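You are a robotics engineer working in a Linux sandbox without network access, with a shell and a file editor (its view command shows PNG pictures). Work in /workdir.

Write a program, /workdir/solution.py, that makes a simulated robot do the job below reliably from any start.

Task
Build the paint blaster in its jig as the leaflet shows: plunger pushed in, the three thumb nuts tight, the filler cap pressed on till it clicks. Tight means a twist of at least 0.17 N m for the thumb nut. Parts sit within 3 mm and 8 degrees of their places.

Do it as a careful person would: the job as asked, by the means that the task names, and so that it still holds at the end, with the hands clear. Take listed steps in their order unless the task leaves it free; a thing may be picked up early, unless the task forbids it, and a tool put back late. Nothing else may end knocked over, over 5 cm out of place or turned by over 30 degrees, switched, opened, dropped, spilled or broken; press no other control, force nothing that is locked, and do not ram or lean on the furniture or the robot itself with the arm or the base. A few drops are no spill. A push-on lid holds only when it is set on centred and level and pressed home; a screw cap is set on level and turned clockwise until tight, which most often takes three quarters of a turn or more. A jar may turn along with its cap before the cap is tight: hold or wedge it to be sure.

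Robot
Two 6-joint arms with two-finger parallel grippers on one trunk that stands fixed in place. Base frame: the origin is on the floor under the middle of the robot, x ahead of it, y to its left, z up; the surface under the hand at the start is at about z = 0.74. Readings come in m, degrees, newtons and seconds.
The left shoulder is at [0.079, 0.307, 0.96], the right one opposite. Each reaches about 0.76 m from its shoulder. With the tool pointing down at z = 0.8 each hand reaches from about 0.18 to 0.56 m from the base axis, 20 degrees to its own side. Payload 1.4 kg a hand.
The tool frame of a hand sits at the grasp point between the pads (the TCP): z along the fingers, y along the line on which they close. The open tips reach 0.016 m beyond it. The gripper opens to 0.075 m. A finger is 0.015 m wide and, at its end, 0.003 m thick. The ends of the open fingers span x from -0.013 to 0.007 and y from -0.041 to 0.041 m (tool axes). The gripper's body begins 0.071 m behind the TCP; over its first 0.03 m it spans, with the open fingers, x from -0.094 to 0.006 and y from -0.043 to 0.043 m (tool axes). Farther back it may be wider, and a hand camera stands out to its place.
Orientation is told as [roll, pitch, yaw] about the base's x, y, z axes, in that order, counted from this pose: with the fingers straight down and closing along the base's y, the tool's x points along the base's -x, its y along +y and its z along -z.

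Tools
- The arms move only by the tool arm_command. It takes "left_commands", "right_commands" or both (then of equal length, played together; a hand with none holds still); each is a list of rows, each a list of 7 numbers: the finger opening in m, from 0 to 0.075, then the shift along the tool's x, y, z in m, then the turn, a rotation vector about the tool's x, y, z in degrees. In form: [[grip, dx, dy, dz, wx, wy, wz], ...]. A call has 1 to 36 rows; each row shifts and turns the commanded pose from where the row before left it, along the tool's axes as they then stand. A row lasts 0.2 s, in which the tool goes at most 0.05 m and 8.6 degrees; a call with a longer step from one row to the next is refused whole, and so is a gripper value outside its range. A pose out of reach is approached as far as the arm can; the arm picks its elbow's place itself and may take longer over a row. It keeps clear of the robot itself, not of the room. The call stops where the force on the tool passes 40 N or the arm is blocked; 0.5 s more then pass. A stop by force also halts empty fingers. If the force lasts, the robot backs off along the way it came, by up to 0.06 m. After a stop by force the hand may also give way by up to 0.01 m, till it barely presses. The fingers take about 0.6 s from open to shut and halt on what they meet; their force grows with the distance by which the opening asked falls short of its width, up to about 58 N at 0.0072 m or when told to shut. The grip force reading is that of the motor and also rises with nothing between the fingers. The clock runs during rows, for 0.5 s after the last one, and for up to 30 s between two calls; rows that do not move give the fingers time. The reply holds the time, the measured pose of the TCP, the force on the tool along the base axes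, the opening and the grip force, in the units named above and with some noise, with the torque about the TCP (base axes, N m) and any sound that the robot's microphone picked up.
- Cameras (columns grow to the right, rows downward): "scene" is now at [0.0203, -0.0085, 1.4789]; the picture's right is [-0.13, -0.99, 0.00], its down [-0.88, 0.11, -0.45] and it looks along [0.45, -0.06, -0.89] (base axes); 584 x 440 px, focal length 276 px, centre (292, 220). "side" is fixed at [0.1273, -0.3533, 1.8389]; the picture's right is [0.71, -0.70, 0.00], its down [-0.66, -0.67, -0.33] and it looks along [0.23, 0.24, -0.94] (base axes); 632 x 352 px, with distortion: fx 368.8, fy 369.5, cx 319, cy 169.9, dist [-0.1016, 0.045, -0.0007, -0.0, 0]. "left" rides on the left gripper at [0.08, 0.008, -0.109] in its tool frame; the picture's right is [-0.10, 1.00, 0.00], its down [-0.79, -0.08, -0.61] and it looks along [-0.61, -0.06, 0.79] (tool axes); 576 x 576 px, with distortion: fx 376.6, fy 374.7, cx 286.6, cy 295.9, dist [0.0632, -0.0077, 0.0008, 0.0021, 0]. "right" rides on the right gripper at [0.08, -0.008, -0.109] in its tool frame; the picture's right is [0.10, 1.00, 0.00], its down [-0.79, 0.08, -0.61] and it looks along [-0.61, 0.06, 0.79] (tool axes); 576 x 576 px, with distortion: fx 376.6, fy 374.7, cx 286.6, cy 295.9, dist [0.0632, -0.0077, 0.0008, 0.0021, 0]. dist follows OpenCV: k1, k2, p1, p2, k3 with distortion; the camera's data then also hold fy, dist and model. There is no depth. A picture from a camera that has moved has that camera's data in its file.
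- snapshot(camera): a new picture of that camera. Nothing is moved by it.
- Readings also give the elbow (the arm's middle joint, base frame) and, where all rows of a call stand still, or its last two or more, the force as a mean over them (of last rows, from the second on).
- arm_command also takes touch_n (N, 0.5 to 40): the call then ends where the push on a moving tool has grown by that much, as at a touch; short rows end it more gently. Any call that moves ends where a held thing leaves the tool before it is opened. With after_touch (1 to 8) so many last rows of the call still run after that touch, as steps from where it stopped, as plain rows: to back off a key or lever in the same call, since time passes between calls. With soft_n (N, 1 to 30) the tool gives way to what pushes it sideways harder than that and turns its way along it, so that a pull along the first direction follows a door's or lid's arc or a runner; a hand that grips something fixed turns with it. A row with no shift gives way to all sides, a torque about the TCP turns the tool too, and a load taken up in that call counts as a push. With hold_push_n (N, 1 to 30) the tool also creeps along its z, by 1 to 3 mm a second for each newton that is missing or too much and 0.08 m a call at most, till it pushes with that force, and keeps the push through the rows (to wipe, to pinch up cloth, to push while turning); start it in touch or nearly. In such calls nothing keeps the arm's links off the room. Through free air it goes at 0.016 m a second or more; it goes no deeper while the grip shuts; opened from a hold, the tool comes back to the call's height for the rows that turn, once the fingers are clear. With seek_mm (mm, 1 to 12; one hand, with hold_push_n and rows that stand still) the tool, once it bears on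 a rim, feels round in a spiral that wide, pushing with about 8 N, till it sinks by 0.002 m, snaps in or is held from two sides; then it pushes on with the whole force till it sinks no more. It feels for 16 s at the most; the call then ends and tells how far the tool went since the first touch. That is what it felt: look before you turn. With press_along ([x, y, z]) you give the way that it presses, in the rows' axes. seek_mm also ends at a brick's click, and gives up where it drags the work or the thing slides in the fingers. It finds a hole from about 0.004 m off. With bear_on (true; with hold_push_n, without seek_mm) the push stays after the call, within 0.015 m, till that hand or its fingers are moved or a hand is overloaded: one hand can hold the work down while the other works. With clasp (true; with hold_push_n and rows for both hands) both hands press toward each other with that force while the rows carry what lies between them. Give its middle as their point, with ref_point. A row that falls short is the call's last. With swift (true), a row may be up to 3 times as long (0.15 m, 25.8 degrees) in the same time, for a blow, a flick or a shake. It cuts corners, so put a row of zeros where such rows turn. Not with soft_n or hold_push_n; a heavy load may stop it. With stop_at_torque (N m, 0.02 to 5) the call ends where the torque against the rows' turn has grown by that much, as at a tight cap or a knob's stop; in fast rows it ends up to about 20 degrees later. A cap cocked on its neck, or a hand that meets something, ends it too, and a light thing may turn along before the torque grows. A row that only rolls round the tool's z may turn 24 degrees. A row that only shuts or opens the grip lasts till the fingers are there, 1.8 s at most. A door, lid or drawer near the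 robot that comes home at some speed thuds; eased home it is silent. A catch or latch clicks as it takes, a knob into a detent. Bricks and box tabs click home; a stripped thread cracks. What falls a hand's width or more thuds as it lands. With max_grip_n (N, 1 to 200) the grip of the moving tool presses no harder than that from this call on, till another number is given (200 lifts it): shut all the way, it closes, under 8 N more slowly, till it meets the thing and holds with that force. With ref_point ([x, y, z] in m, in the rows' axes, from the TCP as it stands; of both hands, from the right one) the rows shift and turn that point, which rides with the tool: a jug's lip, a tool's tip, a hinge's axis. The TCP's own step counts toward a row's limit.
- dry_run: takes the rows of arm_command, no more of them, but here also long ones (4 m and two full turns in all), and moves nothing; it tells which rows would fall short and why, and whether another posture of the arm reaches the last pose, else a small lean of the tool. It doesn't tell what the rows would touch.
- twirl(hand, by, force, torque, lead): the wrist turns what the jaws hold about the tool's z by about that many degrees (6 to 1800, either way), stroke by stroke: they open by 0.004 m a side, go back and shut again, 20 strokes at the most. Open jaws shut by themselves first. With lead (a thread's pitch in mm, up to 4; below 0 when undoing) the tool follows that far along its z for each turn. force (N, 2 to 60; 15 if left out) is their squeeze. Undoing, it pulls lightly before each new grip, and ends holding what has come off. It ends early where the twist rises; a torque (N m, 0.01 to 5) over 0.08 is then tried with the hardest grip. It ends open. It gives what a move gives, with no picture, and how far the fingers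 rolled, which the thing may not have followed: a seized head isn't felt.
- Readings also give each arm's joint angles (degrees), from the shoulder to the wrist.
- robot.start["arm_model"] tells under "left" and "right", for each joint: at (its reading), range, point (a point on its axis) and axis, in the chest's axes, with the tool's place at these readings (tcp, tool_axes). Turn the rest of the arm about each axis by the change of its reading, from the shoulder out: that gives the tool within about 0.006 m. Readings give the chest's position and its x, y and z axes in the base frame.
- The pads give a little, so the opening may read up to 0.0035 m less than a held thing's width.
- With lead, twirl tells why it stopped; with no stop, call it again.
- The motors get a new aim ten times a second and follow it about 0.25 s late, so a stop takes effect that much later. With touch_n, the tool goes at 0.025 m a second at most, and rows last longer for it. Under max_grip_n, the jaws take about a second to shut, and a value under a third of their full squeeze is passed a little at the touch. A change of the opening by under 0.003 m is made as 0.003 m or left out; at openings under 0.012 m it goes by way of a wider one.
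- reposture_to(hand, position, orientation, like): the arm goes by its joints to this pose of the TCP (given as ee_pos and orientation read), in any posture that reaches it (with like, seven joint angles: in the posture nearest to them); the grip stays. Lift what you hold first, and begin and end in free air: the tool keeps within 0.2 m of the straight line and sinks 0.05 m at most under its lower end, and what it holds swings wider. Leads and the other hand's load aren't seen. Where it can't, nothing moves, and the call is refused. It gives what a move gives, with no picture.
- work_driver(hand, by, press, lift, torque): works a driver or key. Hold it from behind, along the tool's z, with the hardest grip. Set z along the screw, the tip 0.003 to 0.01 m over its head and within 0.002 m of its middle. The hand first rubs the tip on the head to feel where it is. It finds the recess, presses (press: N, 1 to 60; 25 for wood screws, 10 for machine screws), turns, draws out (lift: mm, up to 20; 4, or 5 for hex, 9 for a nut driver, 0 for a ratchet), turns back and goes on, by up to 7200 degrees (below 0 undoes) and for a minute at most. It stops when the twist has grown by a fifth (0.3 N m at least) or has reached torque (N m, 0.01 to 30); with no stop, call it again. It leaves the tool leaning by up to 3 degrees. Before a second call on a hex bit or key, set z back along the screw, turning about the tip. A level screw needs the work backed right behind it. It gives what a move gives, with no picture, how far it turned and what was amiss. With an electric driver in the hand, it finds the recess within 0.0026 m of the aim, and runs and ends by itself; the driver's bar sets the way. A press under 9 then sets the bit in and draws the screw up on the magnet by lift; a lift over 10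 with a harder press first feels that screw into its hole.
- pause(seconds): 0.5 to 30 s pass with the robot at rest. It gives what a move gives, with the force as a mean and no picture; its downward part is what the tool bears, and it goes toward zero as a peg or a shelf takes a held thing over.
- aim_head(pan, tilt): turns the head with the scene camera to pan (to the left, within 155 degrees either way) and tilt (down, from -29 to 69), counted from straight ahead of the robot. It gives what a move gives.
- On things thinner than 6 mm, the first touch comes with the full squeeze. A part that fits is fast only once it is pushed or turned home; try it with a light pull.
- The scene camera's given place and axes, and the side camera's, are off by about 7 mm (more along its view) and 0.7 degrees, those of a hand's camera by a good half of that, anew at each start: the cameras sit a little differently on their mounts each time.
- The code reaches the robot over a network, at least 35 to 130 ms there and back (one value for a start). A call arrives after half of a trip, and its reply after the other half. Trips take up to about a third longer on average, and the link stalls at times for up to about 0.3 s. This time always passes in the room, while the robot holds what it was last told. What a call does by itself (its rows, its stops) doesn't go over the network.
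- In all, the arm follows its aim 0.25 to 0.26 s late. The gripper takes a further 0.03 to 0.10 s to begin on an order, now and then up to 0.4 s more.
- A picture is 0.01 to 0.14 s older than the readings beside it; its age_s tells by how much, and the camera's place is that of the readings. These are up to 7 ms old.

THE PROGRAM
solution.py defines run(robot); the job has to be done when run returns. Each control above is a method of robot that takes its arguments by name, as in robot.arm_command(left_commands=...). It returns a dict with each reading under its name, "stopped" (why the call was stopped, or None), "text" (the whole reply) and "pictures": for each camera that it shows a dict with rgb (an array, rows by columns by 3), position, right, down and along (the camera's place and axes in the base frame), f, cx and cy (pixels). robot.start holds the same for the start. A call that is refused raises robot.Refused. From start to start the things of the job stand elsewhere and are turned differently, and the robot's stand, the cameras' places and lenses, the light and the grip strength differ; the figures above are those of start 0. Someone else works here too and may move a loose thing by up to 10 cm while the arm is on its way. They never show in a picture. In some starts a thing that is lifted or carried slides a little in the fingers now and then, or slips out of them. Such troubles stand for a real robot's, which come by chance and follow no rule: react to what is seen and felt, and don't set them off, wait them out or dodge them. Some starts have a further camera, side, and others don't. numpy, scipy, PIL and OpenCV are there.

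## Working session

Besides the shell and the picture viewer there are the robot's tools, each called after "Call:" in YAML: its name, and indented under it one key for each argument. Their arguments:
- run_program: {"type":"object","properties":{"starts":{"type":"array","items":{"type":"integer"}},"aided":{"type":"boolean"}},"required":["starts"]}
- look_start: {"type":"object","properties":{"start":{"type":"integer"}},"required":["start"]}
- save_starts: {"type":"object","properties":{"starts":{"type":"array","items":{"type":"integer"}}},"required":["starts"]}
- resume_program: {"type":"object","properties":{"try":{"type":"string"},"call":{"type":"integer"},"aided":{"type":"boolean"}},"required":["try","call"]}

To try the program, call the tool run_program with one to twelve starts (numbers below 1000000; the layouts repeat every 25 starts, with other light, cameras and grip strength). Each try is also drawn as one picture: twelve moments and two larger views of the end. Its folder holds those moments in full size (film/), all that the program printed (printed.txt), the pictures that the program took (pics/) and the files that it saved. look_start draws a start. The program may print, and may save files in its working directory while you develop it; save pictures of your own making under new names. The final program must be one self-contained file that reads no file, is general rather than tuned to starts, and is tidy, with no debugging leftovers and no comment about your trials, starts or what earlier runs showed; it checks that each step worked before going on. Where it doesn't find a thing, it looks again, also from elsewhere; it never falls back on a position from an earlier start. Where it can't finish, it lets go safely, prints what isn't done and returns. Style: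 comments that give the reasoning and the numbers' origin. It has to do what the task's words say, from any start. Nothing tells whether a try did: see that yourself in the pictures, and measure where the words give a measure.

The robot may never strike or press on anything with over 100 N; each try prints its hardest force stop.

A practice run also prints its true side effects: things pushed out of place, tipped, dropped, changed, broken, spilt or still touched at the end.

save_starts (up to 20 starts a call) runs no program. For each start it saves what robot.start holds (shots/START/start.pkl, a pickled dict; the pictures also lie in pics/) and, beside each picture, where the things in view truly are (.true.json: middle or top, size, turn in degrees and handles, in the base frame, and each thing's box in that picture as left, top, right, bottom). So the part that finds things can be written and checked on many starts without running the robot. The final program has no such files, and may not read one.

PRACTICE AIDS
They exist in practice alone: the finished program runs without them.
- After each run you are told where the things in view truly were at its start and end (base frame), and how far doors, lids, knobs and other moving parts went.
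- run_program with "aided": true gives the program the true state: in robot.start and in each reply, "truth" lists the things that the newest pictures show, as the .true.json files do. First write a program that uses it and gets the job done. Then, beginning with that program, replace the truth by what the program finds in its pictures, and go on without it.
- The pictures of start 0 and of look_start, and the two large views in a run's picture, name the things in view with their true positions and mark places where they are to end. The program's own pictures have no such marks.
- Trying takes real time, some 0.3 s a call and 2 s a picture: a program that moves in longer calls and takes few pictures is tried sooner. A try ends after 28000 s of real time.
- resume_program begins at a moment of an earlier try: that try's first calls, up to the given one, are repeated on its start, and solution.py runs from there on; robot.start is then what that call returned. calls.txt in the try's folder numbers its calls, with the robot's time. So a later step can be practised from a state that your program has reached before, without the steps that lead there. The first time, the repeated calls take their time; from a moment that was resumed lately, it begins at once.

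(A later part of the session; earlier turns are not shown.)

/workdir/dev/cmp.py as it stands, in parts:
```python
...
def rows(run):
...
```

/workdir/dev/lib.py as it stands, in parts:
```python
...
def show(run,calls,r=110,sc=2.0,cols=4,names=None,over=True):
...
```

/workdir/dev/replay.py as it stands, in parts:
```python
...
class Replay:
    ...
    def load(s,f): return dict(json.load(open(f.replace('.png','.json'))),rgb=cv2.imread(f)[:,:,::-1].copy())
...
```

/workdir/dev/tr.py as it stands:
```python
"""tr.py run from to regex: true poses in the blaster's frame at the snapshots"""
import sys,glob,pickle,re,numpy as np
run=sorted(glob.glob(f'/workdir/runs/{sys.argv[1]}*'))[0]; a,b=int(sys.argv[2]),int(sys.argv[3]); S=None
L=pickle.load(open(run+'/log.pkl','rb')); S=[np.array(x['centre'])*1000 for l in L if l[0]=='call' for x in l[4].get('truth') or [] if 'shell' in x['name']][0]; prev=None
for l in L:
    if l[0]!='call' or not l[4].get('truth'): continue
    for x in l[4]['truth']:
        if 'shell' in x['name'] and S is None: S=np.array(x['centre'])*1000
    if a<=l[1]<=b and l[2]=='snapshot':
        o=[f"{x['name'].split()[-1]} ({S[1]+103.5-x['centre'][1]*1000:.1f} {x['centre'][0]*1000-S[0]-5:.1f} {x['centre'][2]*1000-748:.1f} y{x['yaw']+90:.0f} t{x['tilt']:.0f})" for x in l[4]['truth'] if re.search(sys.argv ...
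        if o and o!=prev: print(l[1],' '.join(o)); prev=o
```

```bash
cd /workdir/dev; W=150 ./P 027_start119 284 312; echo; W=150 ./P 027_start119 368 476 | grep -v FOUND; python tr.py 027_start119 284 480 'cover|shell|barrel|trigger$|spring|tank'
```

```text
284 take barrel 22 0.71 [8.1 1.2 2.6 -0.1 -0.2 -0.8]
286 take barrel 0 0.54 [0 -0.6 0.6 0 0.9 0.1]
287 touched 6.72
288 at [0 1.7 0.5 0.1 0.1 0]
289 width 10.90 12.20
291 held 0.71 [-0.1 0.4 0.4 0.1 0 -0.4] 0.67 [-0.2 0.5 -0.9 0.1 -2.1 -0.7] 10.90 False
293 held 0.53 [0.3 -0.1 0.3 0 0 0.1] 0.61 [1.1 -0.2 1.5 0 -0.9 0.1] 10.90 True
295 held 0.45 [0 -0.2 0.1 0.1 0 0.1] 0.47 [0.4 -0.3 0.8 0.1 -0.4 0.1] 10.90 True
295 off [0.3 0.4 2.3 0.1 -0.1 -0.1]
296 down [0.1 0.6 1.4 -0.1 0.1 0.2] [ 0.8 -0.4 -1.7]
297 push [1.4 -0.4 -1.8 0.1 -0.4 0.1] [-1.1  0.9  2.1]
299 STUCK 11.60 10.90
302 STUCK 11.60 10.90
305 STUCK 11.60 10.90
309 RESULT barrel 0.16 0.45 [ 0.78 -2.41 -0.01 -1.86  0.47 -5.13] True
311 RESULT barrel 0.42 0.88 [-0.59  5.76  0.03  1.71  2.08 -6.22] True
311 PLAN spring left 10 22 True

369 held 0.42 [-0.6 0.2 -0.4 0.2 0 0.1] 0.42 [-1.5 0.2 -1.5 0.2 0 0.1] 14.50 True
369 off [-1.5 0.2 -1.1 0 0 -0]
370 down [-0.3 0.4 6 0.2 -0.1 -0.1] [-0.2 -0.3 -0.4]
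371 down [0.5 0.6 0.4 0.1 -0.1 0] [-1.6  1.2 -0.4]
372 push [0.2 0.1 -0.8 0 0 -0.1] [-2.8  1.   2.3]
376 RESULT tank 0.38 0.96 [ 0.98 -0.24 -1.05 -0.03  2.75 -0.06] True
376 PLAN cover left 0 15 True
378 take cover 22 0.59 [0.6 -1.4 -2.3 1.4 -0.7 0.1]
380 take cover 0 0.56 [-0.4 -0.3 -2.9 1.3 -0.9 0]
381 touched -1.01
382 at [0.7 0.1 -0.9 -0.3 0.1 -0]
383 width 15.30 15
385 held 0.44 [0 -1 -0.9 -0.8 0.2 -0.2] 0.48 [-1 -0.9 -3.6 -0.8 -1.1 -0] 15.30 False
387 held 0.47 [-0.2 0.1 0 -0.3 0.1 -0] 0.47 [-0.3 -0.1 -1.4 -0.3 -1.1 0.3] 15.30 False
389 held 0.48 [-0.2 0.1 0 -0.3 0.1 0] 0.46 [-0.4 0 -1.4 -0.3 -1.2 0.2] 15.30 False
389 off [-0.7 -0.8 -2.3 -0.1 0 0.2]
390 down [-0.4 0 14 -0.1 0.3 -0.2] [-2.5  2.  -0.4]
391 down [0.1 0.7 14.2 0.2 0.2 -0.1] [-0.1  0.2  1.4]
392 ring [3.5, 5, 6.5, 8] [1.5 0.3 13.5 0.2 0 -0.2] [ 4.2 -2.5  0. ]
393 down [1 0.8 13.7 0.3 0 -0.1] [ 3.7 -1.5 -0.5]
394 ring [5, 6.5, 8] [1.1 -1.5 8.5 -0.4 -0.1 -0.2] [-1.7  2.4 -1.2]
395 down [-0.2 -0.5 4 -0.1 0 0.1] [ 3.  -2.3 -1.1]
396 down [0 0.3 3.7 0.1 0.1 -0.1] [ 2.1 -0.7  0. ]
397 ring [6.5, 8] [0.1 0.5 3.3 0 0 -0.3] [-0.6  0.1  0. ]
398 down [-0.2 0.4 3 0 0 -0.2] [-2.2  1.9 -0.1]
399 ring [8] [0.1 0.7 3.7 -0.2 0 -0.3] [-2.2 -0.4 -0.3]
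400 down [-0.9 0.5 3.5 -0.2 0.2 -0.1] [-5.6  3.3  1. ]
401 ring [] [-0.6 0 4.2 -0.1 0.1 -0] [ 1.2 -1.8  0. ]
402 down [-2 0.2 3.8 0 0.4 -0.1] [-0.9  0.4  0. ]
402 AGAIN cover the cover does not go down
405 laid [0.1 -1.9 1 -0.2 0.1 -0] [-0.5  0.6 -1.5]
412 PLAN cover left 0 15 True
414 take cover 22 0.60 [4.3 2.4 0.3 0.5 -0.2 0]
416 take cover 0 0.58 [0.3 0 -0.1 0.7 -0.2 -0.2]
417 touched 0.58
418 at [0.7 -0.6 1 0 0.1 -0]
419 width 15.50 15
421 held 0.56 [1.5 -0.7 -1 -0.2 0.1 -0.2] 0.47 [0.9 -0.6 -2.6 -0.3 -0.4 -0.1] 15.50 True
423 held 0.52 [1.8 -1 -2.1 -0.3 0.1 0.1] 0.59 [0.3 -0.5 -4.8 0 0.7 0.2] 15.00 False
425 held 0.54 [-0.4 0.1 -0.5 -0.1 0.1 -0.1] 0.58 [-1.1 0.3 -1.8 0.1 0.5 -0.1] 15.00 False
425 off [0 -0.7 -1 -0.2 -0.1 -0.1]
426 down [0.2 -0.9 10.8 -0.2 0 0] [-3.5  1.1 -0.4]
427 down [-0.4 0.5 6.2 -0.1 0.1 0] [-1.2  1.8 -1.4]
428 down [-0.7 0.7 5.6 0 0 0.1] [ 0.8 -0.7 -0.9]
429 ring [3.5, 5, 6.5, 8] [0.5 0.5 5.2 0.1 -0.1 -0.1] [0.6 1.8 0.6]
430 down [0.3 0.7 5.4 0.1 -0.1 -0.1] [-0.6  0.2  0.4]
431 ring [5, 6.5, 8] [0.4 -0.7 5.7 0 0.2 0] [-6.1  3.3 -0.7]
432 down [0.3 0.5 5.4 0.2 0 0.1] [-3.2  1.6 -0.3]
433 ring [6.5, 8] [0.9 0.6 5.1 0 -0.3 -0.1] [-1.1  1.1 -1.5]
434 down [0.8 1 5.1 0.1 -0.3 -0] [-0.6 -0.1  0.7]
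435 ring [8] [-0.6 0.2 5.3 0.1 0 -0.1] [-5.6  3.7 -0.1]
436 down [0.3 1.2 5.6 0.3 -0.1 0] [-0.4 -0.1  0.4]
437 ring [] [-0.7 0.4 5.1 0.1 -0.1 -0.1] [-0.4  0.4  1.1]
438 down [-0.5 0.4 5.5 0.1 0 -0.1] [-1.9  0.8  1.4]
438 AGAIN cover the cover does not go down
441 laid [2.4 -2.1 1.5 -0.1 -0.2 0.2] [-2.1  0.3  0.9]
448 PLAN cover left 0 15 True
450 take cover 22 0.60 [4.7 3.1 0.3 0.7 -0.1 -0.1]
452 take cover 0 0.57 [0.3 0.1 -0.2 0.7 -0.3 -0]
453 touched 0.92
454 at [0.8 -1.2 1 0.1 0 -0.1]
455 width 15.50 15
457 held 0.54 [2.4 -0.7 -1.3 -0.2 0.1 -0.1] 0.58 [1.9 -0.6 -2.5 -0.1 0.6 -0.1] 15.50 True
459 held 0.56 [-0.3 -0.3 -0.2 0 0.1 -0] 0.47 [-0.3 -0.2 -1 -0.2 -1.3 0.2] 15.50 False
461 held 0.55 [-0.3 -0.3 -0.2 0 0.1 -0.1] 0.55 [-0.5 -0.2 -0.6 0.2 0.2 -0] 15.50 False
461 off [0.8 -0.3 -2.8 -0.2 -0.5 -0.1]
462 down [0.3 0.8 14.1 0.4 0.2 -0.1] [ 0.8 -0.9 -0.8]
463 ring [3.5, 5, 6.5, 8] [0.7 0.4 13.4 0.2 -0.1 -0] [ 1.5 -0.8  1.1]
464 down [1.1 0.8 13 0.6 -0.3 -0.1] [ 4.  -1.7  1.7]
465 ring [5, 6.5, 8] [-0.1 -0.2 12.8 0.1 -0.2 0.1] [-5.2  2.9  0.3]
466 down [0.7 1.1 13.2 0.5 -0.1 -0.1] [-0.9  0.2  0.7]
467 ring [6.5, 8] [-0.1 -1.1 5.4 -0.3 -0.2 -0.2] [-1.3  0.2 -1.6]
468 down [0.8 0 2.9 0.2 -0.2 -0.1] [-2.   1.  -1.7]
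469 down [1.3 0.2 2.6 0.2 -0.2 -0.1] [ 0.4 -0.5  0.4]
470 ring [8] [-0.2 0.8 2.1 0.2 -0.3 -0.3] [ 1.  -1.2  0.5]
471 push [0.1 0.9 2.1 0.2 -0.1 -0.5] [-3.7  1.9  1.3]
475 RESULT cover 0.57 0.86 [-0.06 -0.19 -0.22  5.24  0.59 -0.09] True
284 barrel (361.5 -129.0 0.0 y210 t0) trigger (161.5 -139.0 -2.0 y63 t0) tank (-106.5 -61.0 13.0 y-15 t0) cover (-338.5 -23.0 6.0 y179 t0) shell (104.5 -5.0 23.0 y0 t0)
291 barrel (360.5 -128.0 30.0 y210 t0) trigger (161.5 -139.0 -2.0 y63 t0) tank (-106.5 -61.0 13.0 y-15 t0) cover (-338.5 -23.0 6.0 y179 t0) shell (104.5 -5.0 23.0 y0 t0)
293 barrel (142.5 55.0 49.0 y181 t0) trigger (161.5 -139.0 -2.0 y63 t0) tank (-106.5 -61.0 13.0 y-15 t0) cover (-338.5 -23.0 6.0 y179 t0) shell (104.5 -5.0 23.0 y0 t0)
295 barrel (146.5 53.0 28.0 y180 t0) trigger (161.5 -139.0 -2.0 y63 t0) tank (-106.5 -61.0 13.0 y-15 t0) cover (-338.5 -23.0 6.0 y179 t0) shell (104.5 -5.0 23.0 y0 t0)
309 barrel (145.5 50.0 64.0 y181 t1) trigger (161.5 -139.0 -2.0 y63 t0) tank (-106.5 -61.0 13.0 y-15 t0) cover (-338.5 -23.0 6.0 y179 t0) shell (103.5 -5.0 23.0 y0 t0)
311 barrel (146.5 55.0 19.0 y175 t3) trigger (161.5 -139.0 -2.0 y63 t0) spring (-85.5 85.0 -2.0 y158 t0) tank (-106.5 -61.0 13.0 y-15 t0) cover (-338.5 -23.0 6.0 y179 t0) shell (103.5 -5.0 23.0 y0 t0)
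321 barrel (146.5 55.0 19.0 y175 t3) trigger (161.5 -139.0 -2.0 y63 t0) spring (-84.5 85.0 29.0 y158 t0) tank (-106.5 -61.0 13.0 y-15 t0) cover (-338.5 -23.0 6.0 y179 t0) shell (103.5 -5.0 23.0 y0 t0)
323 barrel (146.5 55.0 19.0 y175 t3) trigger (161.5 -139.0 -2.0 y63 t0) spring (38.5 25.0 50.0 y180 t1) tank (-106.5 -61.0 13.0 y-15 t0) cover (-338.5 -23.0 6.0 y179 t0) shell (103.5 -5.0 23.0 y0 t0)
325 barrel (146.5 55.0 19.0 y175 t3) trigger (161.5 -139.0 -2.0 y63 t0) spring (37.5 27.0 28.0 y180 t1) tank (-106.5 -61.0 13.0 y-15 t0) cover (-338.5 -23.0 6.0 y179 t0) shell (103.5 -5.0 23.0 y0 t0)
331 barrel (146.5 55.0 19.0 y175 t3) trigger (161.5 -139.0 -2.0 y63 t0) spring (37.5 29.0 17.0 y180 t0) tank (-106.5 -61.0 13.0 y-15 t0) cover (-338.5 -23.0 6.0 y179 t0) shell (103.5 -5.0 23.0 y0 t0)
333 barrel (146.5 55.0 19.0 y175 t3) trigger (161.5 -139.0 -2.0 y63 t0) tank (-106.5 -61.0 13.0 y-15 t0) cover (-338.5 -23.0 6.0 y179 t0) shell (103.5 -5.0 23.0 y0 t0)
340 barrel (146.5 55.0 19.0 y175 t3) trigger (163.5 -137.0 30.0 y61 t1) tank (-106.5 -61.0 13.0 y-15 t0) cover (-338.5 -23.0 6.0 y179 t0) shell (103.5 -5.0 23.0 y0 t0)
342 barrel (146.5 55.0 19.0 y175 t3) trigger (61.5 5.0 59.0 y-1 t0) spring (37.5 29.0 17.0 y180 t0) tank (-106.5 -61.0 13.0 y-15 t0) cover (-338.5 -23.0 6.0 y179 t0) shell (103.5 -5.0 23.0 y0 t0)
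344 barrel (146.5 55.0 19.0 y175 t3) trigger (55.5 5.0 38.0 y0 t0) spring (37.5 29.0 17.0 y180 t0) tank (-106.5 -61.0 13.0 y-15 t0) cover (-338.5 -23.0 6.0 y179 t0) shell (103.5 -5.0 23.0 y0 t0)
346 barrel (146.5 55.0 19.0 y175 t3) trigger (58.5 4.0 36.0 y0 t0) spring (37.5 29.0 17.0 y180 t0) tank (-106.5 -61.0 13.0 y-15 t0) cover (-338.5 -23.0 6.0 y179 t0) shell (103.5 -5.0 23.0 y0 t0)
354 barrel (147.5 55.0 19.0 y175 t3) trigger (58.5 4.0 17.0 y-1 t1) spring (38.5 29.0 17.0 y180 t0) tank (-106.5 -61.0 13.0 y-15 t0) cover (-338.5 -23.0 6.0 y179 t0) shell (104.5 -5.0 23.0 y0 t0)
363 barrel (147.5 55.0 19.0 y175 t3) trigger (58.5 4.0 17.0 y-1 t1) spring (38.5 29.0 17.0 y180 t0) tank (-106.5 -62.0 43.0 y-14 t0) cover (-338.5 -23.0 6.0 y179 t0) shell (104.5 -5.0 23.0 y0 t0)
365 barrel (147.5 55.0 19.0 y175 t3) trigger (58.5 4.0 17.0 y-1 t1) tank (96.5 89.0 45.0 y0 t2) cover (-338.5 -23.0 6.0 y179 t0) shell (104.5 -5.0 23.0 y0 t0)
367 barrel (147.5 55.0 19.0 y175 t3) trigger (58.5 4.0 17.0 y-1 t1) tank (100.5 96.0 36.0 y0 t1) cover (-338.5 -23.0 6.0 y179 t0) shell (104.5 -5.0 23.0 y0 t0)
369 barrel (147.5 55.0 19.0 y175 t3) trigger (58.5 4.0 17.0 y-1 t1) tank (99.5 94.0 32.0 y0 t0) cover (-338.5 -23.0 6.0 y179 t0) shell (104.5 -5.0 23.0 y0 t0)
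376 barrel (147.5 55.0 19.0 y175 t3) trigger (58.5 4.0 17.0 y-1 t1) tank (100.5 93.0 21.0 y0 t0) cover (-338.5 -23.0 6.0 y179 t0) shell (104.5 -5.0 23.0 y0 t0)
385 barrel (147.5 55.0 19.0 y175 t3) trigger (58.5 4.0 17.0 y-1 t1) tank (100.5 93.0 21.0 y0 t0) cover (-337.5 -27.0 32.0 y179 t1) shell (104.5 -5.0 23.0 y0 t0)
387 barrel (147.5 55.0 19.0 y175 t3) trigger (58.5 4.0 17.0 y-1 t1) tank (100.5 93.0 21.0 y0 t0) cover (105.5 -5.0 63.0 y1 t0) shell (104.5 -5.0 23.0 y0 t0)
389 barrel (147.5 55.0 19.0 y175 t3) trigger (58.5 4.0 17.0 y-1 t1) tank (100.5 93.0 21.0 y0 t0) cover (103.5 -5.0 43.0 y1 t0) shell (103.5 -5.0 23.0 y0 t0)
410 barrel (146.5 56.0 19.0 y175 t3) trigger (57.5 5.0 17.0 y-1 t1) spring (37.5 30.0 17.0 y180 t0) tank (99.5 94.0 21.0 y-1 t0) cover (-136.5 -9.0 6.0 y31 t0) shell (103.5 -4.0 23.0 y0 t0)
412 barrel (146.5 56.0 19.0 y175 t3) trigger (57.5 5.0 17.0 y-1 t1) tank (99.5 94.0 21.0 y-1 t0) cover (-136.5 -9.0 6.0 y31 t0) shell (103.5 -4.0 23.0 y0 t0)
421 barrel (146.5 56.0 19.0 y175 t3) trigger (57.5 5.0 17.0 y-1 t1) tank (99.5 94.0 21.0 y-1 t0) cover (-136.5 -10.0 33.0 y31 t0) shell (103.5 -4.0 23.0 y0 t0)
423 barrel (146.5 56.0 19.0 y175 t3) trigger (57.5 5.0 17.0 y-1 t1) tank (99.5 94.0 21.0 y-1 t0) cover (102.5 -5.0 58.0 y1 t1) shell (103.5 -4.0 23.0 y0 t0)
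425 barrel (146.5 55.0 19.0 y175 t3) trigger (57.5 5.0 17.0 y-1 t1) tank (99.5 94.0 21.0 y-1 t0) cover (104.5 -5.0 42.0 y0 t0) shell (103.5 -5.0 23.0 y0 t0)
446 barrel (146.5 55.0 19.0 y175 t3) trigger (57.5 4.0 17.0 y-1 t0) spring (37.5 29.0 17.0 y180 t0) tank (100.5 93.0 21.0 y0 t0) cover (-133.5 -8.0 6.0 y31 t0) shell (103.5 -5.0 23.0 y0 t0)
448 barrel (146.5 55.0 19.0 y175 t3) trigger (57.5 4.0 17.0 y-1 t0) tank (100.5 93.0 21.0 y0 t0) cover (-133.5 -8.0 6.0 y31 t0) shell (103.5 -5.0 23.0 y0 t0)
457 barrel (146.5 55.0 19.0 y175 t3) trigger (57.5 4.0 17.0 y-1 t0) tank (100.5 93.0 21.0 y0 t0) cover (-133.5 -10.0 33.0 y31 t0) shell (103.5 -5.0 23.0 y0 t0)
459 barrel (146.5 55.0 19.0 y175 t3) trigger (57.5 4.0 17.0 y-1 t0) tank (100.5 93.0 21.0 y0 t0) cover (101.5 -4.0 65.0 y0 t1) shell (103.5 -5.0 23.0 y0 t0)
461 barrel (146.5 55.0 19.0 y175 t3) trigger (57.5 4.0 17.0 y-1 t0) tank (100.5 93.0 21.0 y0 t0) cover (103.5 -5.0 44.0 y0 t1) shell (103.5 -5.0 23.0 y0 t0)
475 barrel (147.5 55.0 19.0 y175 t3) trigger (57.5 5.0 17.0 y-1 t0) tank (100.5 94.0 21.0 y-1 t0) cover (102.5 -5.0 31.0 y0 t0) shell (103.5 -5.0 23.0 y0 t0)
```

```bash
cd /workdir/dev; cat > calls.py <<'E'
"""calls.py run from to: readings"""
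import pickle,sys,glob,numpy as np
run=sorted(glob.glob(f'/workdir/runs/{sys.argv[1]}*'))[0]; a,b=int(sys.argv[2]),int(sys.argv[3])
for l in pickle.load(open(run+'/log.pkl','rb')):
    if l[0]=='call' and a<=l[1]<=b and l[2]!='snapshot':
        r=l[4]; h='left' if 'left_commands' in l[3] else 'right'; rows=l[3].get(h+'_commands',[[0]])
        print(l[1],h[0],(np.array(r[h+'_ee_pos'])*1000).round(1),r[h+'_orientation'],'F',r[h+'_force'],'w %.1f asked %.1f'%(r[h+'_gripper_width']*1000,rows[-1][0]*1000),'grip',r[h+'_finger_force'],len(rows),{k:v for k,v in l[3].items() if 'comm' not in k} or '',r.get('heard') or '',(r['stopped'] or '')[:60])
E
python calls.py 027_start119 285 311; ./R <<'E'
from lib import *
show('027_start119',[286,291,295,309,311],110,2,3)
E
```

```text
285 l [ 312.  -129.1  788. ] [-1.5, -6.1, -57.3] F [0.0, -0.6, -0.2] w 33.2 asked 34.2 grip 0.1 5   
287 l [ 309.7 -128.7  764.7] [-2.0, -5.9, -57.4] F [-1.2, 2.1, 3.8] w 33.3 asked 34.2 grip 0.3 13   
288 l [ 308.6 -125.3  766.9] [-2.0, -5.7, -57.2] F [3.3, -5.8, -0.6] w 33.2 asked 34.2 grip 0.0 5   
289 l [ 308.2 -125.4  766.7] [-2.0, -5.8, -57.3] F [1.3, -1.6, 0.2] w 10.9 asked 0.0 grip 22.3 2 {'max_grip_n': 25}  
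290 l [ 308.4 -123.8  796.4] [-2.0, -5.8, -57.3] F [2.9, -3.9, -1.3] w 10.9 asked 0.0 grip 22.7 5   
292 l [484.4  86.3 808.3] [-5.0, -9.3, -86.1] F [-6.1, 3.0, 0.1] w 10.9 asked 0.0 grip 23.1 16   
294 l [483.3  82.9 787.5] [-5.4, -9.1, -86.3] F [-0.6, -0.2, -0.4] w 10.9 asked 0.0 grip 22.7 8   
296 l [483.4  83.5 780.6] [-5.4, -8.9, -85.9] F [0.8, -0.4, -1.7] w 10.9 asked 0.0 grip 22.4 8   
297 l [482.4  83.1 777.2] [-5.3, -9.3, -86.0] F [-1.1, 0.9, 2.1] w 10.9 asked 0.0 grip 22.7 11   
298 l [482.3  82.6 777.5] [-5.4, -9.3, -86.0] F [0.6, -1.4, 0.5] w 10.9 asked 0.0 grip 22.1 4   
299 l [482.3  82.8 777.5] [-5.4, -9.3, -86.0] F [1.9, -1.3, 0.2] w 11.6 asked 15.9 grip 0.0 2   
300 l [482.4  82.7 777.5] [-5.4, -9.3, -86.0] F [-0.4, 0.6, 0.3] w 10.9 asked 0.0 grip 24.1 2   
301 l [481.8  83.  778.2] [-5.5, -9.2, -86.0] F [2.4, -0.4, -1.2] w 10.9 asked 0.0 grip 23.9 4   
302 l [481.9  83.  778. ] [-5.6, -9.2, -86.0] F [-1.5, 1.0, -1.8] w 11.6 asked 15.9 grip 0.1 2   
303 l [481.8  83.  778. ] [-5.6, -9.2, -86.0] F [-0.3, 0.3, -0.3] w 10.9 asked 0.0 grip 24.4 2   
304 l [481.5  82.7 778.3] [-5.6, -9.1, -86.0] F [0.3, -0.7, -0.4] w 10.9 asked 0.0 grip 23.9 4   
305 l [481.7  83.  778.2] [-5.6, -9.1, -86.0] F [1.0, -0.1, -1.2] w 11.6 asked 15.9 grip 0.0 2   
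306 l [481.6  82.6 778.5] [-5.6, -9.1, -85.9] F [-0.6, 0.5, 0.3] w 10.9 asked 0.0 grip 21.7 2   
307 l [480.9  82.9 780.8] [-5.8, -9.0, -85.9] F [0.3, -0.2, 0.5] w 10.9 asked 0.0 grip 22.5 4   
308 l [480.1  84.  824.6] [-6.0, -9.0, -85.9] F [0.3, -0.6, -0.8] w 10.9 asked 0.0 grip 21.7 6   
310 l [490.1  70.7 848.1] [1.8, -11.3, 25.9] F [3.2, -1.3, 0.4] w 74.6 asked 75.0 grip 0.0 22   
```

View /workdir/tmp/a.png

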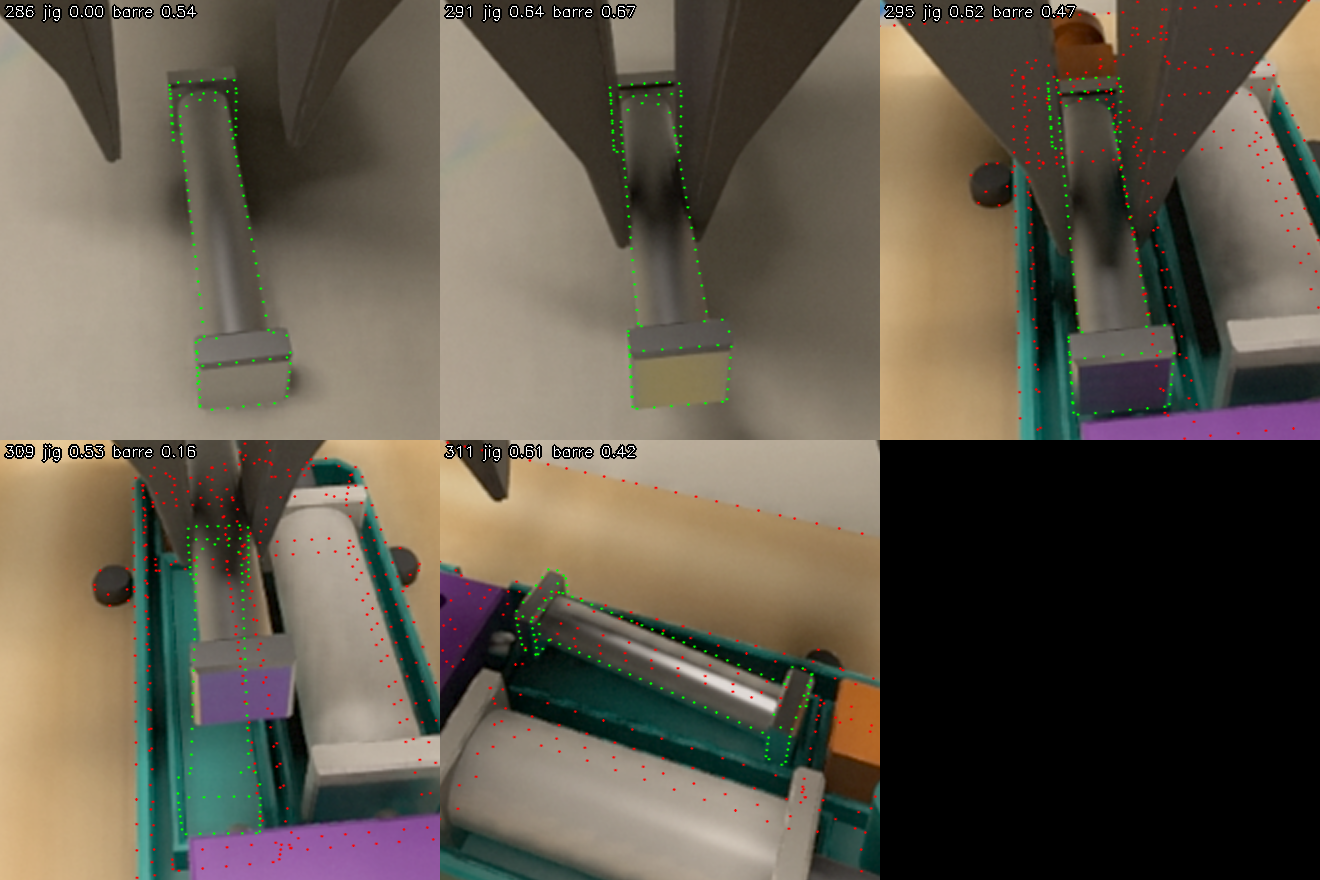

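```bash
cd /workdir/dev; python - <<'E'
import pickle,numpy as np,glob,re
np.set_printoptions(precision=1,suppress=True,linewidth=200)
for run in sorted(glob.glob('/workdir/runs/02[567]*')):
    L=pickle.load(open(run+'/log.pkl','rb')); cur=None; out=[]; snap=''
    for l in L:
        if l[0]=='note' and l[2]=='say':
            s=l[3]; t=s.replace('[',' ').replace(']',' ').split()
            if s.startswith('PLAN thumb'): cur=dict(plan=' '.join(t[3:5]),rows=[],end='-'); out.append(cur)
            elif s.startswith('PLAN'): cur=None
            elif cur is not None and s.startswith('at '): cur['at']=np.array(t[1:4],float)
            elif cur is not None and s.startswith('nut '): cur['rows'].append(np.array(t[1:14],float))
            elif cur is not None and s.startswith('TIGHT'): cur['end']=s
            if s.startswith('press'): snap=t[1]
    for c in out:
        if len(c['rows'])>12:
            R=np.array(c['rows'][1:13]); a=np.radians(R[:,5]); x=R[:,0]*np.cos(a)+R[:,1]*np.sin(a); y=-R[:,0]*np.sin(a)+R[:,1]*np.cos(a)
            print(run[-12:],c['plan'].ljust(9),'at',c['at'],'x %.1f sd %.1f y %.1f sd %.1f z %.1f w %.1f'%(x.mean(),x.std(),y.mean(),y.std(),R[:,2].mean(),R[:,12].mean()),c['end'],len(c['rows']),'cap',snap)
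E
```

```text
025_start100 right 28  at [-0.4  0.2  1.2] x 0.8 sd 0.7 y 0.6 sd 0.4 z 3.0 w 23.6 TIGHT 15 86 47 cap 18
025_start100 right 0   at [ 1.5 -0.4 -0.1] x 0.9 sd 0.7 y -1.5 sd 0.5 z 0.2 w 23.5 TIGHT 18 36 26 cap 18
025_start100 right 0   at [ 0.1  0.2 -1. ] x -1.9 sd 0.7 y -0.7 sd 0.5 z 0.6 w 23.7 TIGHT 19 56 36 cap 18
025_start101 right 10  at [ 0.6  1.  -1.2] x 1.5 sd 0.6 y 0.6 sd 0.3 z 3.9 w 23.5 TIGHT 18 66 30 cap 24
025_start101 right 0   at [-1.   0.7 -0.7] x 2.8 sd 1.0 y -1.8 sd 0.6 z 0.5 w 23.5 TIGHT 11 66 74 cap 24
025_start101 right 0   at [ 3.5 -2.2  1.2] x 2.2 sd 1.9 y -0.0 sd 0.5 z 3.3 w 23.6 TIGHT 18 46 25 cap 24
025_start114 left 28   at [ 0.9 -0.1  0.6] x -2.3 sd 0.9 y -0.3 sd 0.4 z 2.2 w 23.8 TIGHT 17 41 21 cap 12
025_start114 right 10  at [ 0.1 -1.1  0.1] x 0.1 sd 1.0 y -0.3 sd 0.3 z 0.8 w 24.0 TIGHT 19 36 24 cap 12
025_start114 left 0    at [-0.2 -0.5 -0.7] x 0.6 sd 0.5 y -1.1 sd 0.5 z 1.6 w 23.7 TIGHT 17 36 22 cap 12
025_start124 left 10   at [-0.5  0.3  0.7] x -0.9 sd 1.6 y -0.2 sd 0.5 z 1.8 w 23.6 TIGHT 15 41 39 cap 18
025_start124 right 10  at [-0.3 -0.9 -0.3] x -1.7 sd 0.7 y -1.0 sd 0.3 z 0.7 w 23.6 TIGHT 18 36 25 cap 18
025_start124 right 10  at [ 0.5  0.1 -0.6] x -1.9 sd 1.2 y -0.2 sd 1.0 z 3.1 w 23.6 TIGHT 11 56 70 cap 18
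026_start106 left 10   at [-1.  -1.1  1.2] x 1.4 sd 1.3 y 0.0 sd 0.3 z 5.0 w 23.5 TIGHT 18 36 22 cap 24
026_start106 right 0   at [0.1 0.8 0.5] x 1.5 sd 0.6 y -1.8 sd 0.4 z 0.2 w 23.9 TIGHT 18 36 23 cap 24
026_start106 right 10  at [ 0.3  0.2 -0.8] x -2.7 sd 0.9 y 0.4 sd 0.5 z 4.8 w 23.8 TIGHT 18 36 23 cap 24
026_start109 right 10  at [ 0.2 -0.7  1. ] x 0.3 sd 1.2 y 0.5 sd 0.4 z 1.9 w 23.4 TIGHT 18 36 24 cap 12
026_start109 right 0   at [ 1.1 -0.2  0.8] x 0.9 sd 2.6 y -0.5 sd 0.4 z 0.8 w 23.5 TIGHT 16 56 47 cap 12
026_start109 right 0   at [-0.5  0.5 -0.1] x -2.0 sd 2.1 y -0.0 sd 0.6 z 1.2 w 23.6 TIGHT 18 36 27 cap 12
026_start110 left 28   at [-0.3  0.9  0.8] x 0.8 sd 0.8 y -0.7 sd 0.3 z 1.0 w 23.5 TIGHT 18 36 23 cap 18
026_start110 right 0   at [-1.3  0.9 -0.9] x 1.9 sd 0.9 y -2.1 sd 0.3 z 0.1 w 24.0 TIGHT 18 36 24 cap 18
026_start110 left 0    at [-0.5  2.1  0.2] x 1.4 sd 0.8 y -1.1 sd 0.3 z 1.6 w 23.6 TIGHT 18 36 22 cap 18
026_start116 left 35   at [-0.4 -0.3  0.6] x 2.4 sd 0.5 y -0.3 sd 0.3 z 2.7 w 23.7 TIGHT 18 38 40 cap 
026_start116 right 10  at [-2.5  0.1 -0.8] x -1.8 sd 0.8 y -1.0 sd 0.3 z 2.4 w 23.7 TIGHT 18 36 23 cap 
026_start116 right 20  at [-1.6 -1.1 -0.4] x -0.5 sd 0.7 y 1.5 sd 0.5 z 2.8 w 4.7 - 105 cap 
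026_start117 left 10   at [ 1.5  1.8 -0. ] x 3.4 sd 0.8 y 0.5 sd 0.3 z 4.4 w 23.3 TIGHT 18 38 26 cap 12
026_start117 right 10  at [1.3 0.7 0.3] x 2.2 sd 0.5 y -0.4 sd 0.5 z 5.2 w 23.8 TIGHT 17 56 35 cap 12
026_start117 left 0    at [-3.5 -1.8  0.5] x 1.2 sd 1.1 y -2.4 sd 0.5 z -0.9 w 23.5 TIGHT 17 42 33 cap 12
027_start118 left 28   at [ 0.2 -0.7  0.2] x -0.8 sd 1.5 y -0.7 sd 0.4 z 3.6 w 23.9 TIGHT 18 0 27 cap 18
027_start118 right 10  at [ 1.9 -1.2  0.3] x 1.5 sd 0.9 y -0.9 sd 0.2 z 2.7 w 23.8 TIGHT 17 2 34 cap 18
027_start118 right 10  at [ 1.2 -0.  -0.4] x -6.8 sd 1.2 y 1.8 sd 0.3 z 3.1 w 23.8 TIGHT 18 9 40 cap 18
027_start119 left 10   at [ 0.9 -1.9 -0.4] x 1.5 sd 0.9 y -0.4 sd 0.3 z 0.9 w 23.5 TIGHT 21 4 56 cap 
027_start119 right 20  at [ 0.6 -0.3  0.3] x -1.4 sd 0.6 y 1.1 sd 0.3 z 3.6 w 24.0 TIGHT 19 2 35 cap 
027_start119 left 0    at [-4.2 -3.3 -1.1] x 2.1 sd 0.9 y -0.2 sd 0.1 z 2.3 w 23.3 - 74 cap 
027_start120 left 28   at [-0.2 -0.8 -0.1] x 1.4 sd 0.6 y -1.2 sd 0.3 z 2.7 w 23.7 TIGHT 17 0 21 cap 12
027_start120 right 28  at [-0.8 -0.2 -0.6] x -1.6 sd 0.9 y 0.6 sd 0.4 z 3.0 w 23.7 TIGHT 18 2 27 cap 12
027_start120 left 0    at [ 0.2  2.5 -0.2] x 2.7 sd 0.5 y -2.7 sd 0.2 z 2.0 w 23.6 TIGHT 17 0 21 cap 12
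027_start121 left 0    at [ 1.7 -0.4 -0.5] x 1.6 sd 0.8 y -0.9 sd 0.4 z 3.0 w 23.4 TIGHT 18 2 27 cap 18
027_start121 right 10  at [-0.2  0.5 -0.7] x -0.7 sd 0.7 y 0.3 sd 0.2 z 4.3 w 23.7 TIGHT 18 0 25 cap 18
027_start121 left 0    at [-1.1  1.7  0.7] x 1.1 sd 2.3 y -0.9 sd 0.5 z 0.7 w 23.5 TIGHT 17 4 38 cap 18
027_start122 left 20   at [-0.6 -0.8 -0.3] x -0.4 sd 0.6 y -1.0 sd 0.4 z 2.2 w 23.6 TIGHT 18 0 25 cap 18
027_start122 left 28   at [ 0.1 -4.9 -0. ] x 3.7 sd 1.0 y -0.6 sd 0.5 z 1.5 w 23.4 TIGHT 18 12 44 cap 18
027_start122 left 0    at [ 0.8 -0.5 -0.9] x 1.3 sd 0.7 y -0.7 sd 0.3 z 1.4 w 23.8 TIGHT 19 0 26 cap 18
027_start129 left 10   at [ 1.1 -1.7  0.7] x -1.1 sd 1.4 y -0.7 sd 0.3 z 1.7 w 23.8 TIGHT 17 3 30 cap 18
027_start129 right 10  at [-0.1 -0.4  1.2] x -2.3 sd 0.9 y -1.2 sd 0.4 z 1.4 w 23.7 TIGHT 17 0 23 cap 18
027_start129 right 20  at [ 0.7 -0.6  0.3] x -1.8 sd 0.7 y 1.4 sd 0.3 z 4.3 w 23.7 TIGHT 19 2 33 cap 18
027_start136 left 0    at [-0.5 -1.5 -0.7] x 0.5 sd 0.8 y -0.9 sd 0.3 z -0.3 w 23.6 TIGHT 17 0 25 cap 24
027_start136 right 0   at [ 1.  -0.7  0.3] x 0.1 sd 1.2 y -1.8 sd 0.3 z 0.0 w 23.8 TIGHT 21 1 35 cap 24
027_start136 right 20  at [ 1.8  0.8 -0.1] x -2.4 sd 0.7 y 2.1 sd 0.2 z 4.8 w 23.9 TIGHT 16 5 43 cap 24
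```

```bash
cd /workdir/dev; python - <<'E'
import pickle,numpy as np,glob,re
for run in sorted(glob.glob('/workdir/runs/02[0567]*')):
    L=pickle.load(open(run+'/log.pkl','rb')); out=[]; on=False; prev=None
    for l in L:
        if l[0]=='note' and l[2]=='say':
            s=l[3]
            if s.startswith('RESULT trigger'): on=True
            if on and s.startswith('PLAN'): out.append('|'+s.split()[1][:3])
        if on and l[0]=='call' and l[4].get('truth'):
            t=[x for x in l[4]['truth'] if x['name']=='blaster trigger']
            if t and round(t[0]['yaw']+90)!=prev: prev=round(t[0]['yaw']+90); out.append(str(prev))
    if out: print(run[-12:],' '.join(out))
E
```

```text
025_start100 |tan 0 |tan -1 |cov |thu 0 -1 0 -1 0 -1 0 -1 0 -1 0 -1 0 -1 0 -1 |thu -2 -1 -2 -1 -2 |thu -1 -2 -1 -2 -1 -2 |fil
025_start101 |tan -1 |tan 0 |cov |cov -1 |thu |thu -2 -3 -2 -3 -2 -3 -2 -3 -2 -3 -2 -3 -2 -3 |thu -2 -3 -2 -3 -4 -3 -4 |fil
025_start114 |tan 0 |tan |cov |thu |thu |thu |thu -1 |fil
025_start124 |tan -1 |tan |tan |cov |cov |thu -2 -1 -2 |thu |thu -1 -2 -1 -2 |thu -1 |fil
026_start106 |tan 1 |cov |thu 0 1 |thu 0 1 |thu 0 1 2 1 |fil
026_start109 |tan -1 |cov |thu -2 -1 -2 |thu -3 -2 -3 -2 -3 -2 -3 -2 -3 -2 -3 -2 -3 |thu -4 -5 -4 -5 -4 -5 |fil
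026_start110 |tan 0 |cov |thu -1 |thu -2 -3 -2 -3 -2 |thu |thu -3 -2 -3 -2 -3 -2 -3 |fil -2
026_start116 |tan 0 |cov |thu |thu 1 0 |thu 1 0 1 0 1 0 -1
026_start117 |tan -1 |cov |thu 0 -1 |thu -2 -1 -2 -1 -2 |thu |thu -1 0 -1 |fil
027_start118 -1 |tan 0 |cov -1 |thu -2 -1 -2 -1 -2 |thu -1 -2 -1 -2 -3 -2 -3 -2 |thu -3 -2 -1 -2 |fil
027_start119 |tan -1 |cov |cov |cov |thu -2 -1 -2 -1 -2 -1 -2 |thu -3 -2 -3 |thu |thu -4 -3 -4 -3 -4 -3 -2 0 -1 0 -1 0 -1 0 -1 -2 -3 -5 -6
027_start120 |tan -1 |cov |thu -2 -1 -2 |thu -3 -2 -3 -4 -3 -4 -3 -4 -3 |thu |thu -4 -3 -4 -3 -4 -3 -4 -3 -4 |fil -3 -4
027_start121 |tan -1 |cov |thu -2 -3 -2 -3 -2 -3 -2 |thu -1 -2 -1 -2 |thu |thu 0 -1 -2 -3 -2 -3 -2 -3 |fil -2 -3 -2
027_start122 |tan 0 |tan |cov |thu -1 |thu 0 -1 -2 -3 -2 -3 -4 -5 -4 -5 -4 |thu |thu -5 -4 -5 -4 -5 -4 |fil |fil 16 15 |fil |fil |fil |fil |fil |fil |fil |fil
027_start129 |tan -1 0 |cov |thu |thu -1 0 -1 0 -1 -2 -1 -2 |thu -1 0 |thu -1 0 1 0 1 |fil
027_start136 |tan -1 |cov |thu -2 -3 -2 -3 |thu -4 -3 -4 |thu -5 -4 -5 -4 -5 |fil
```

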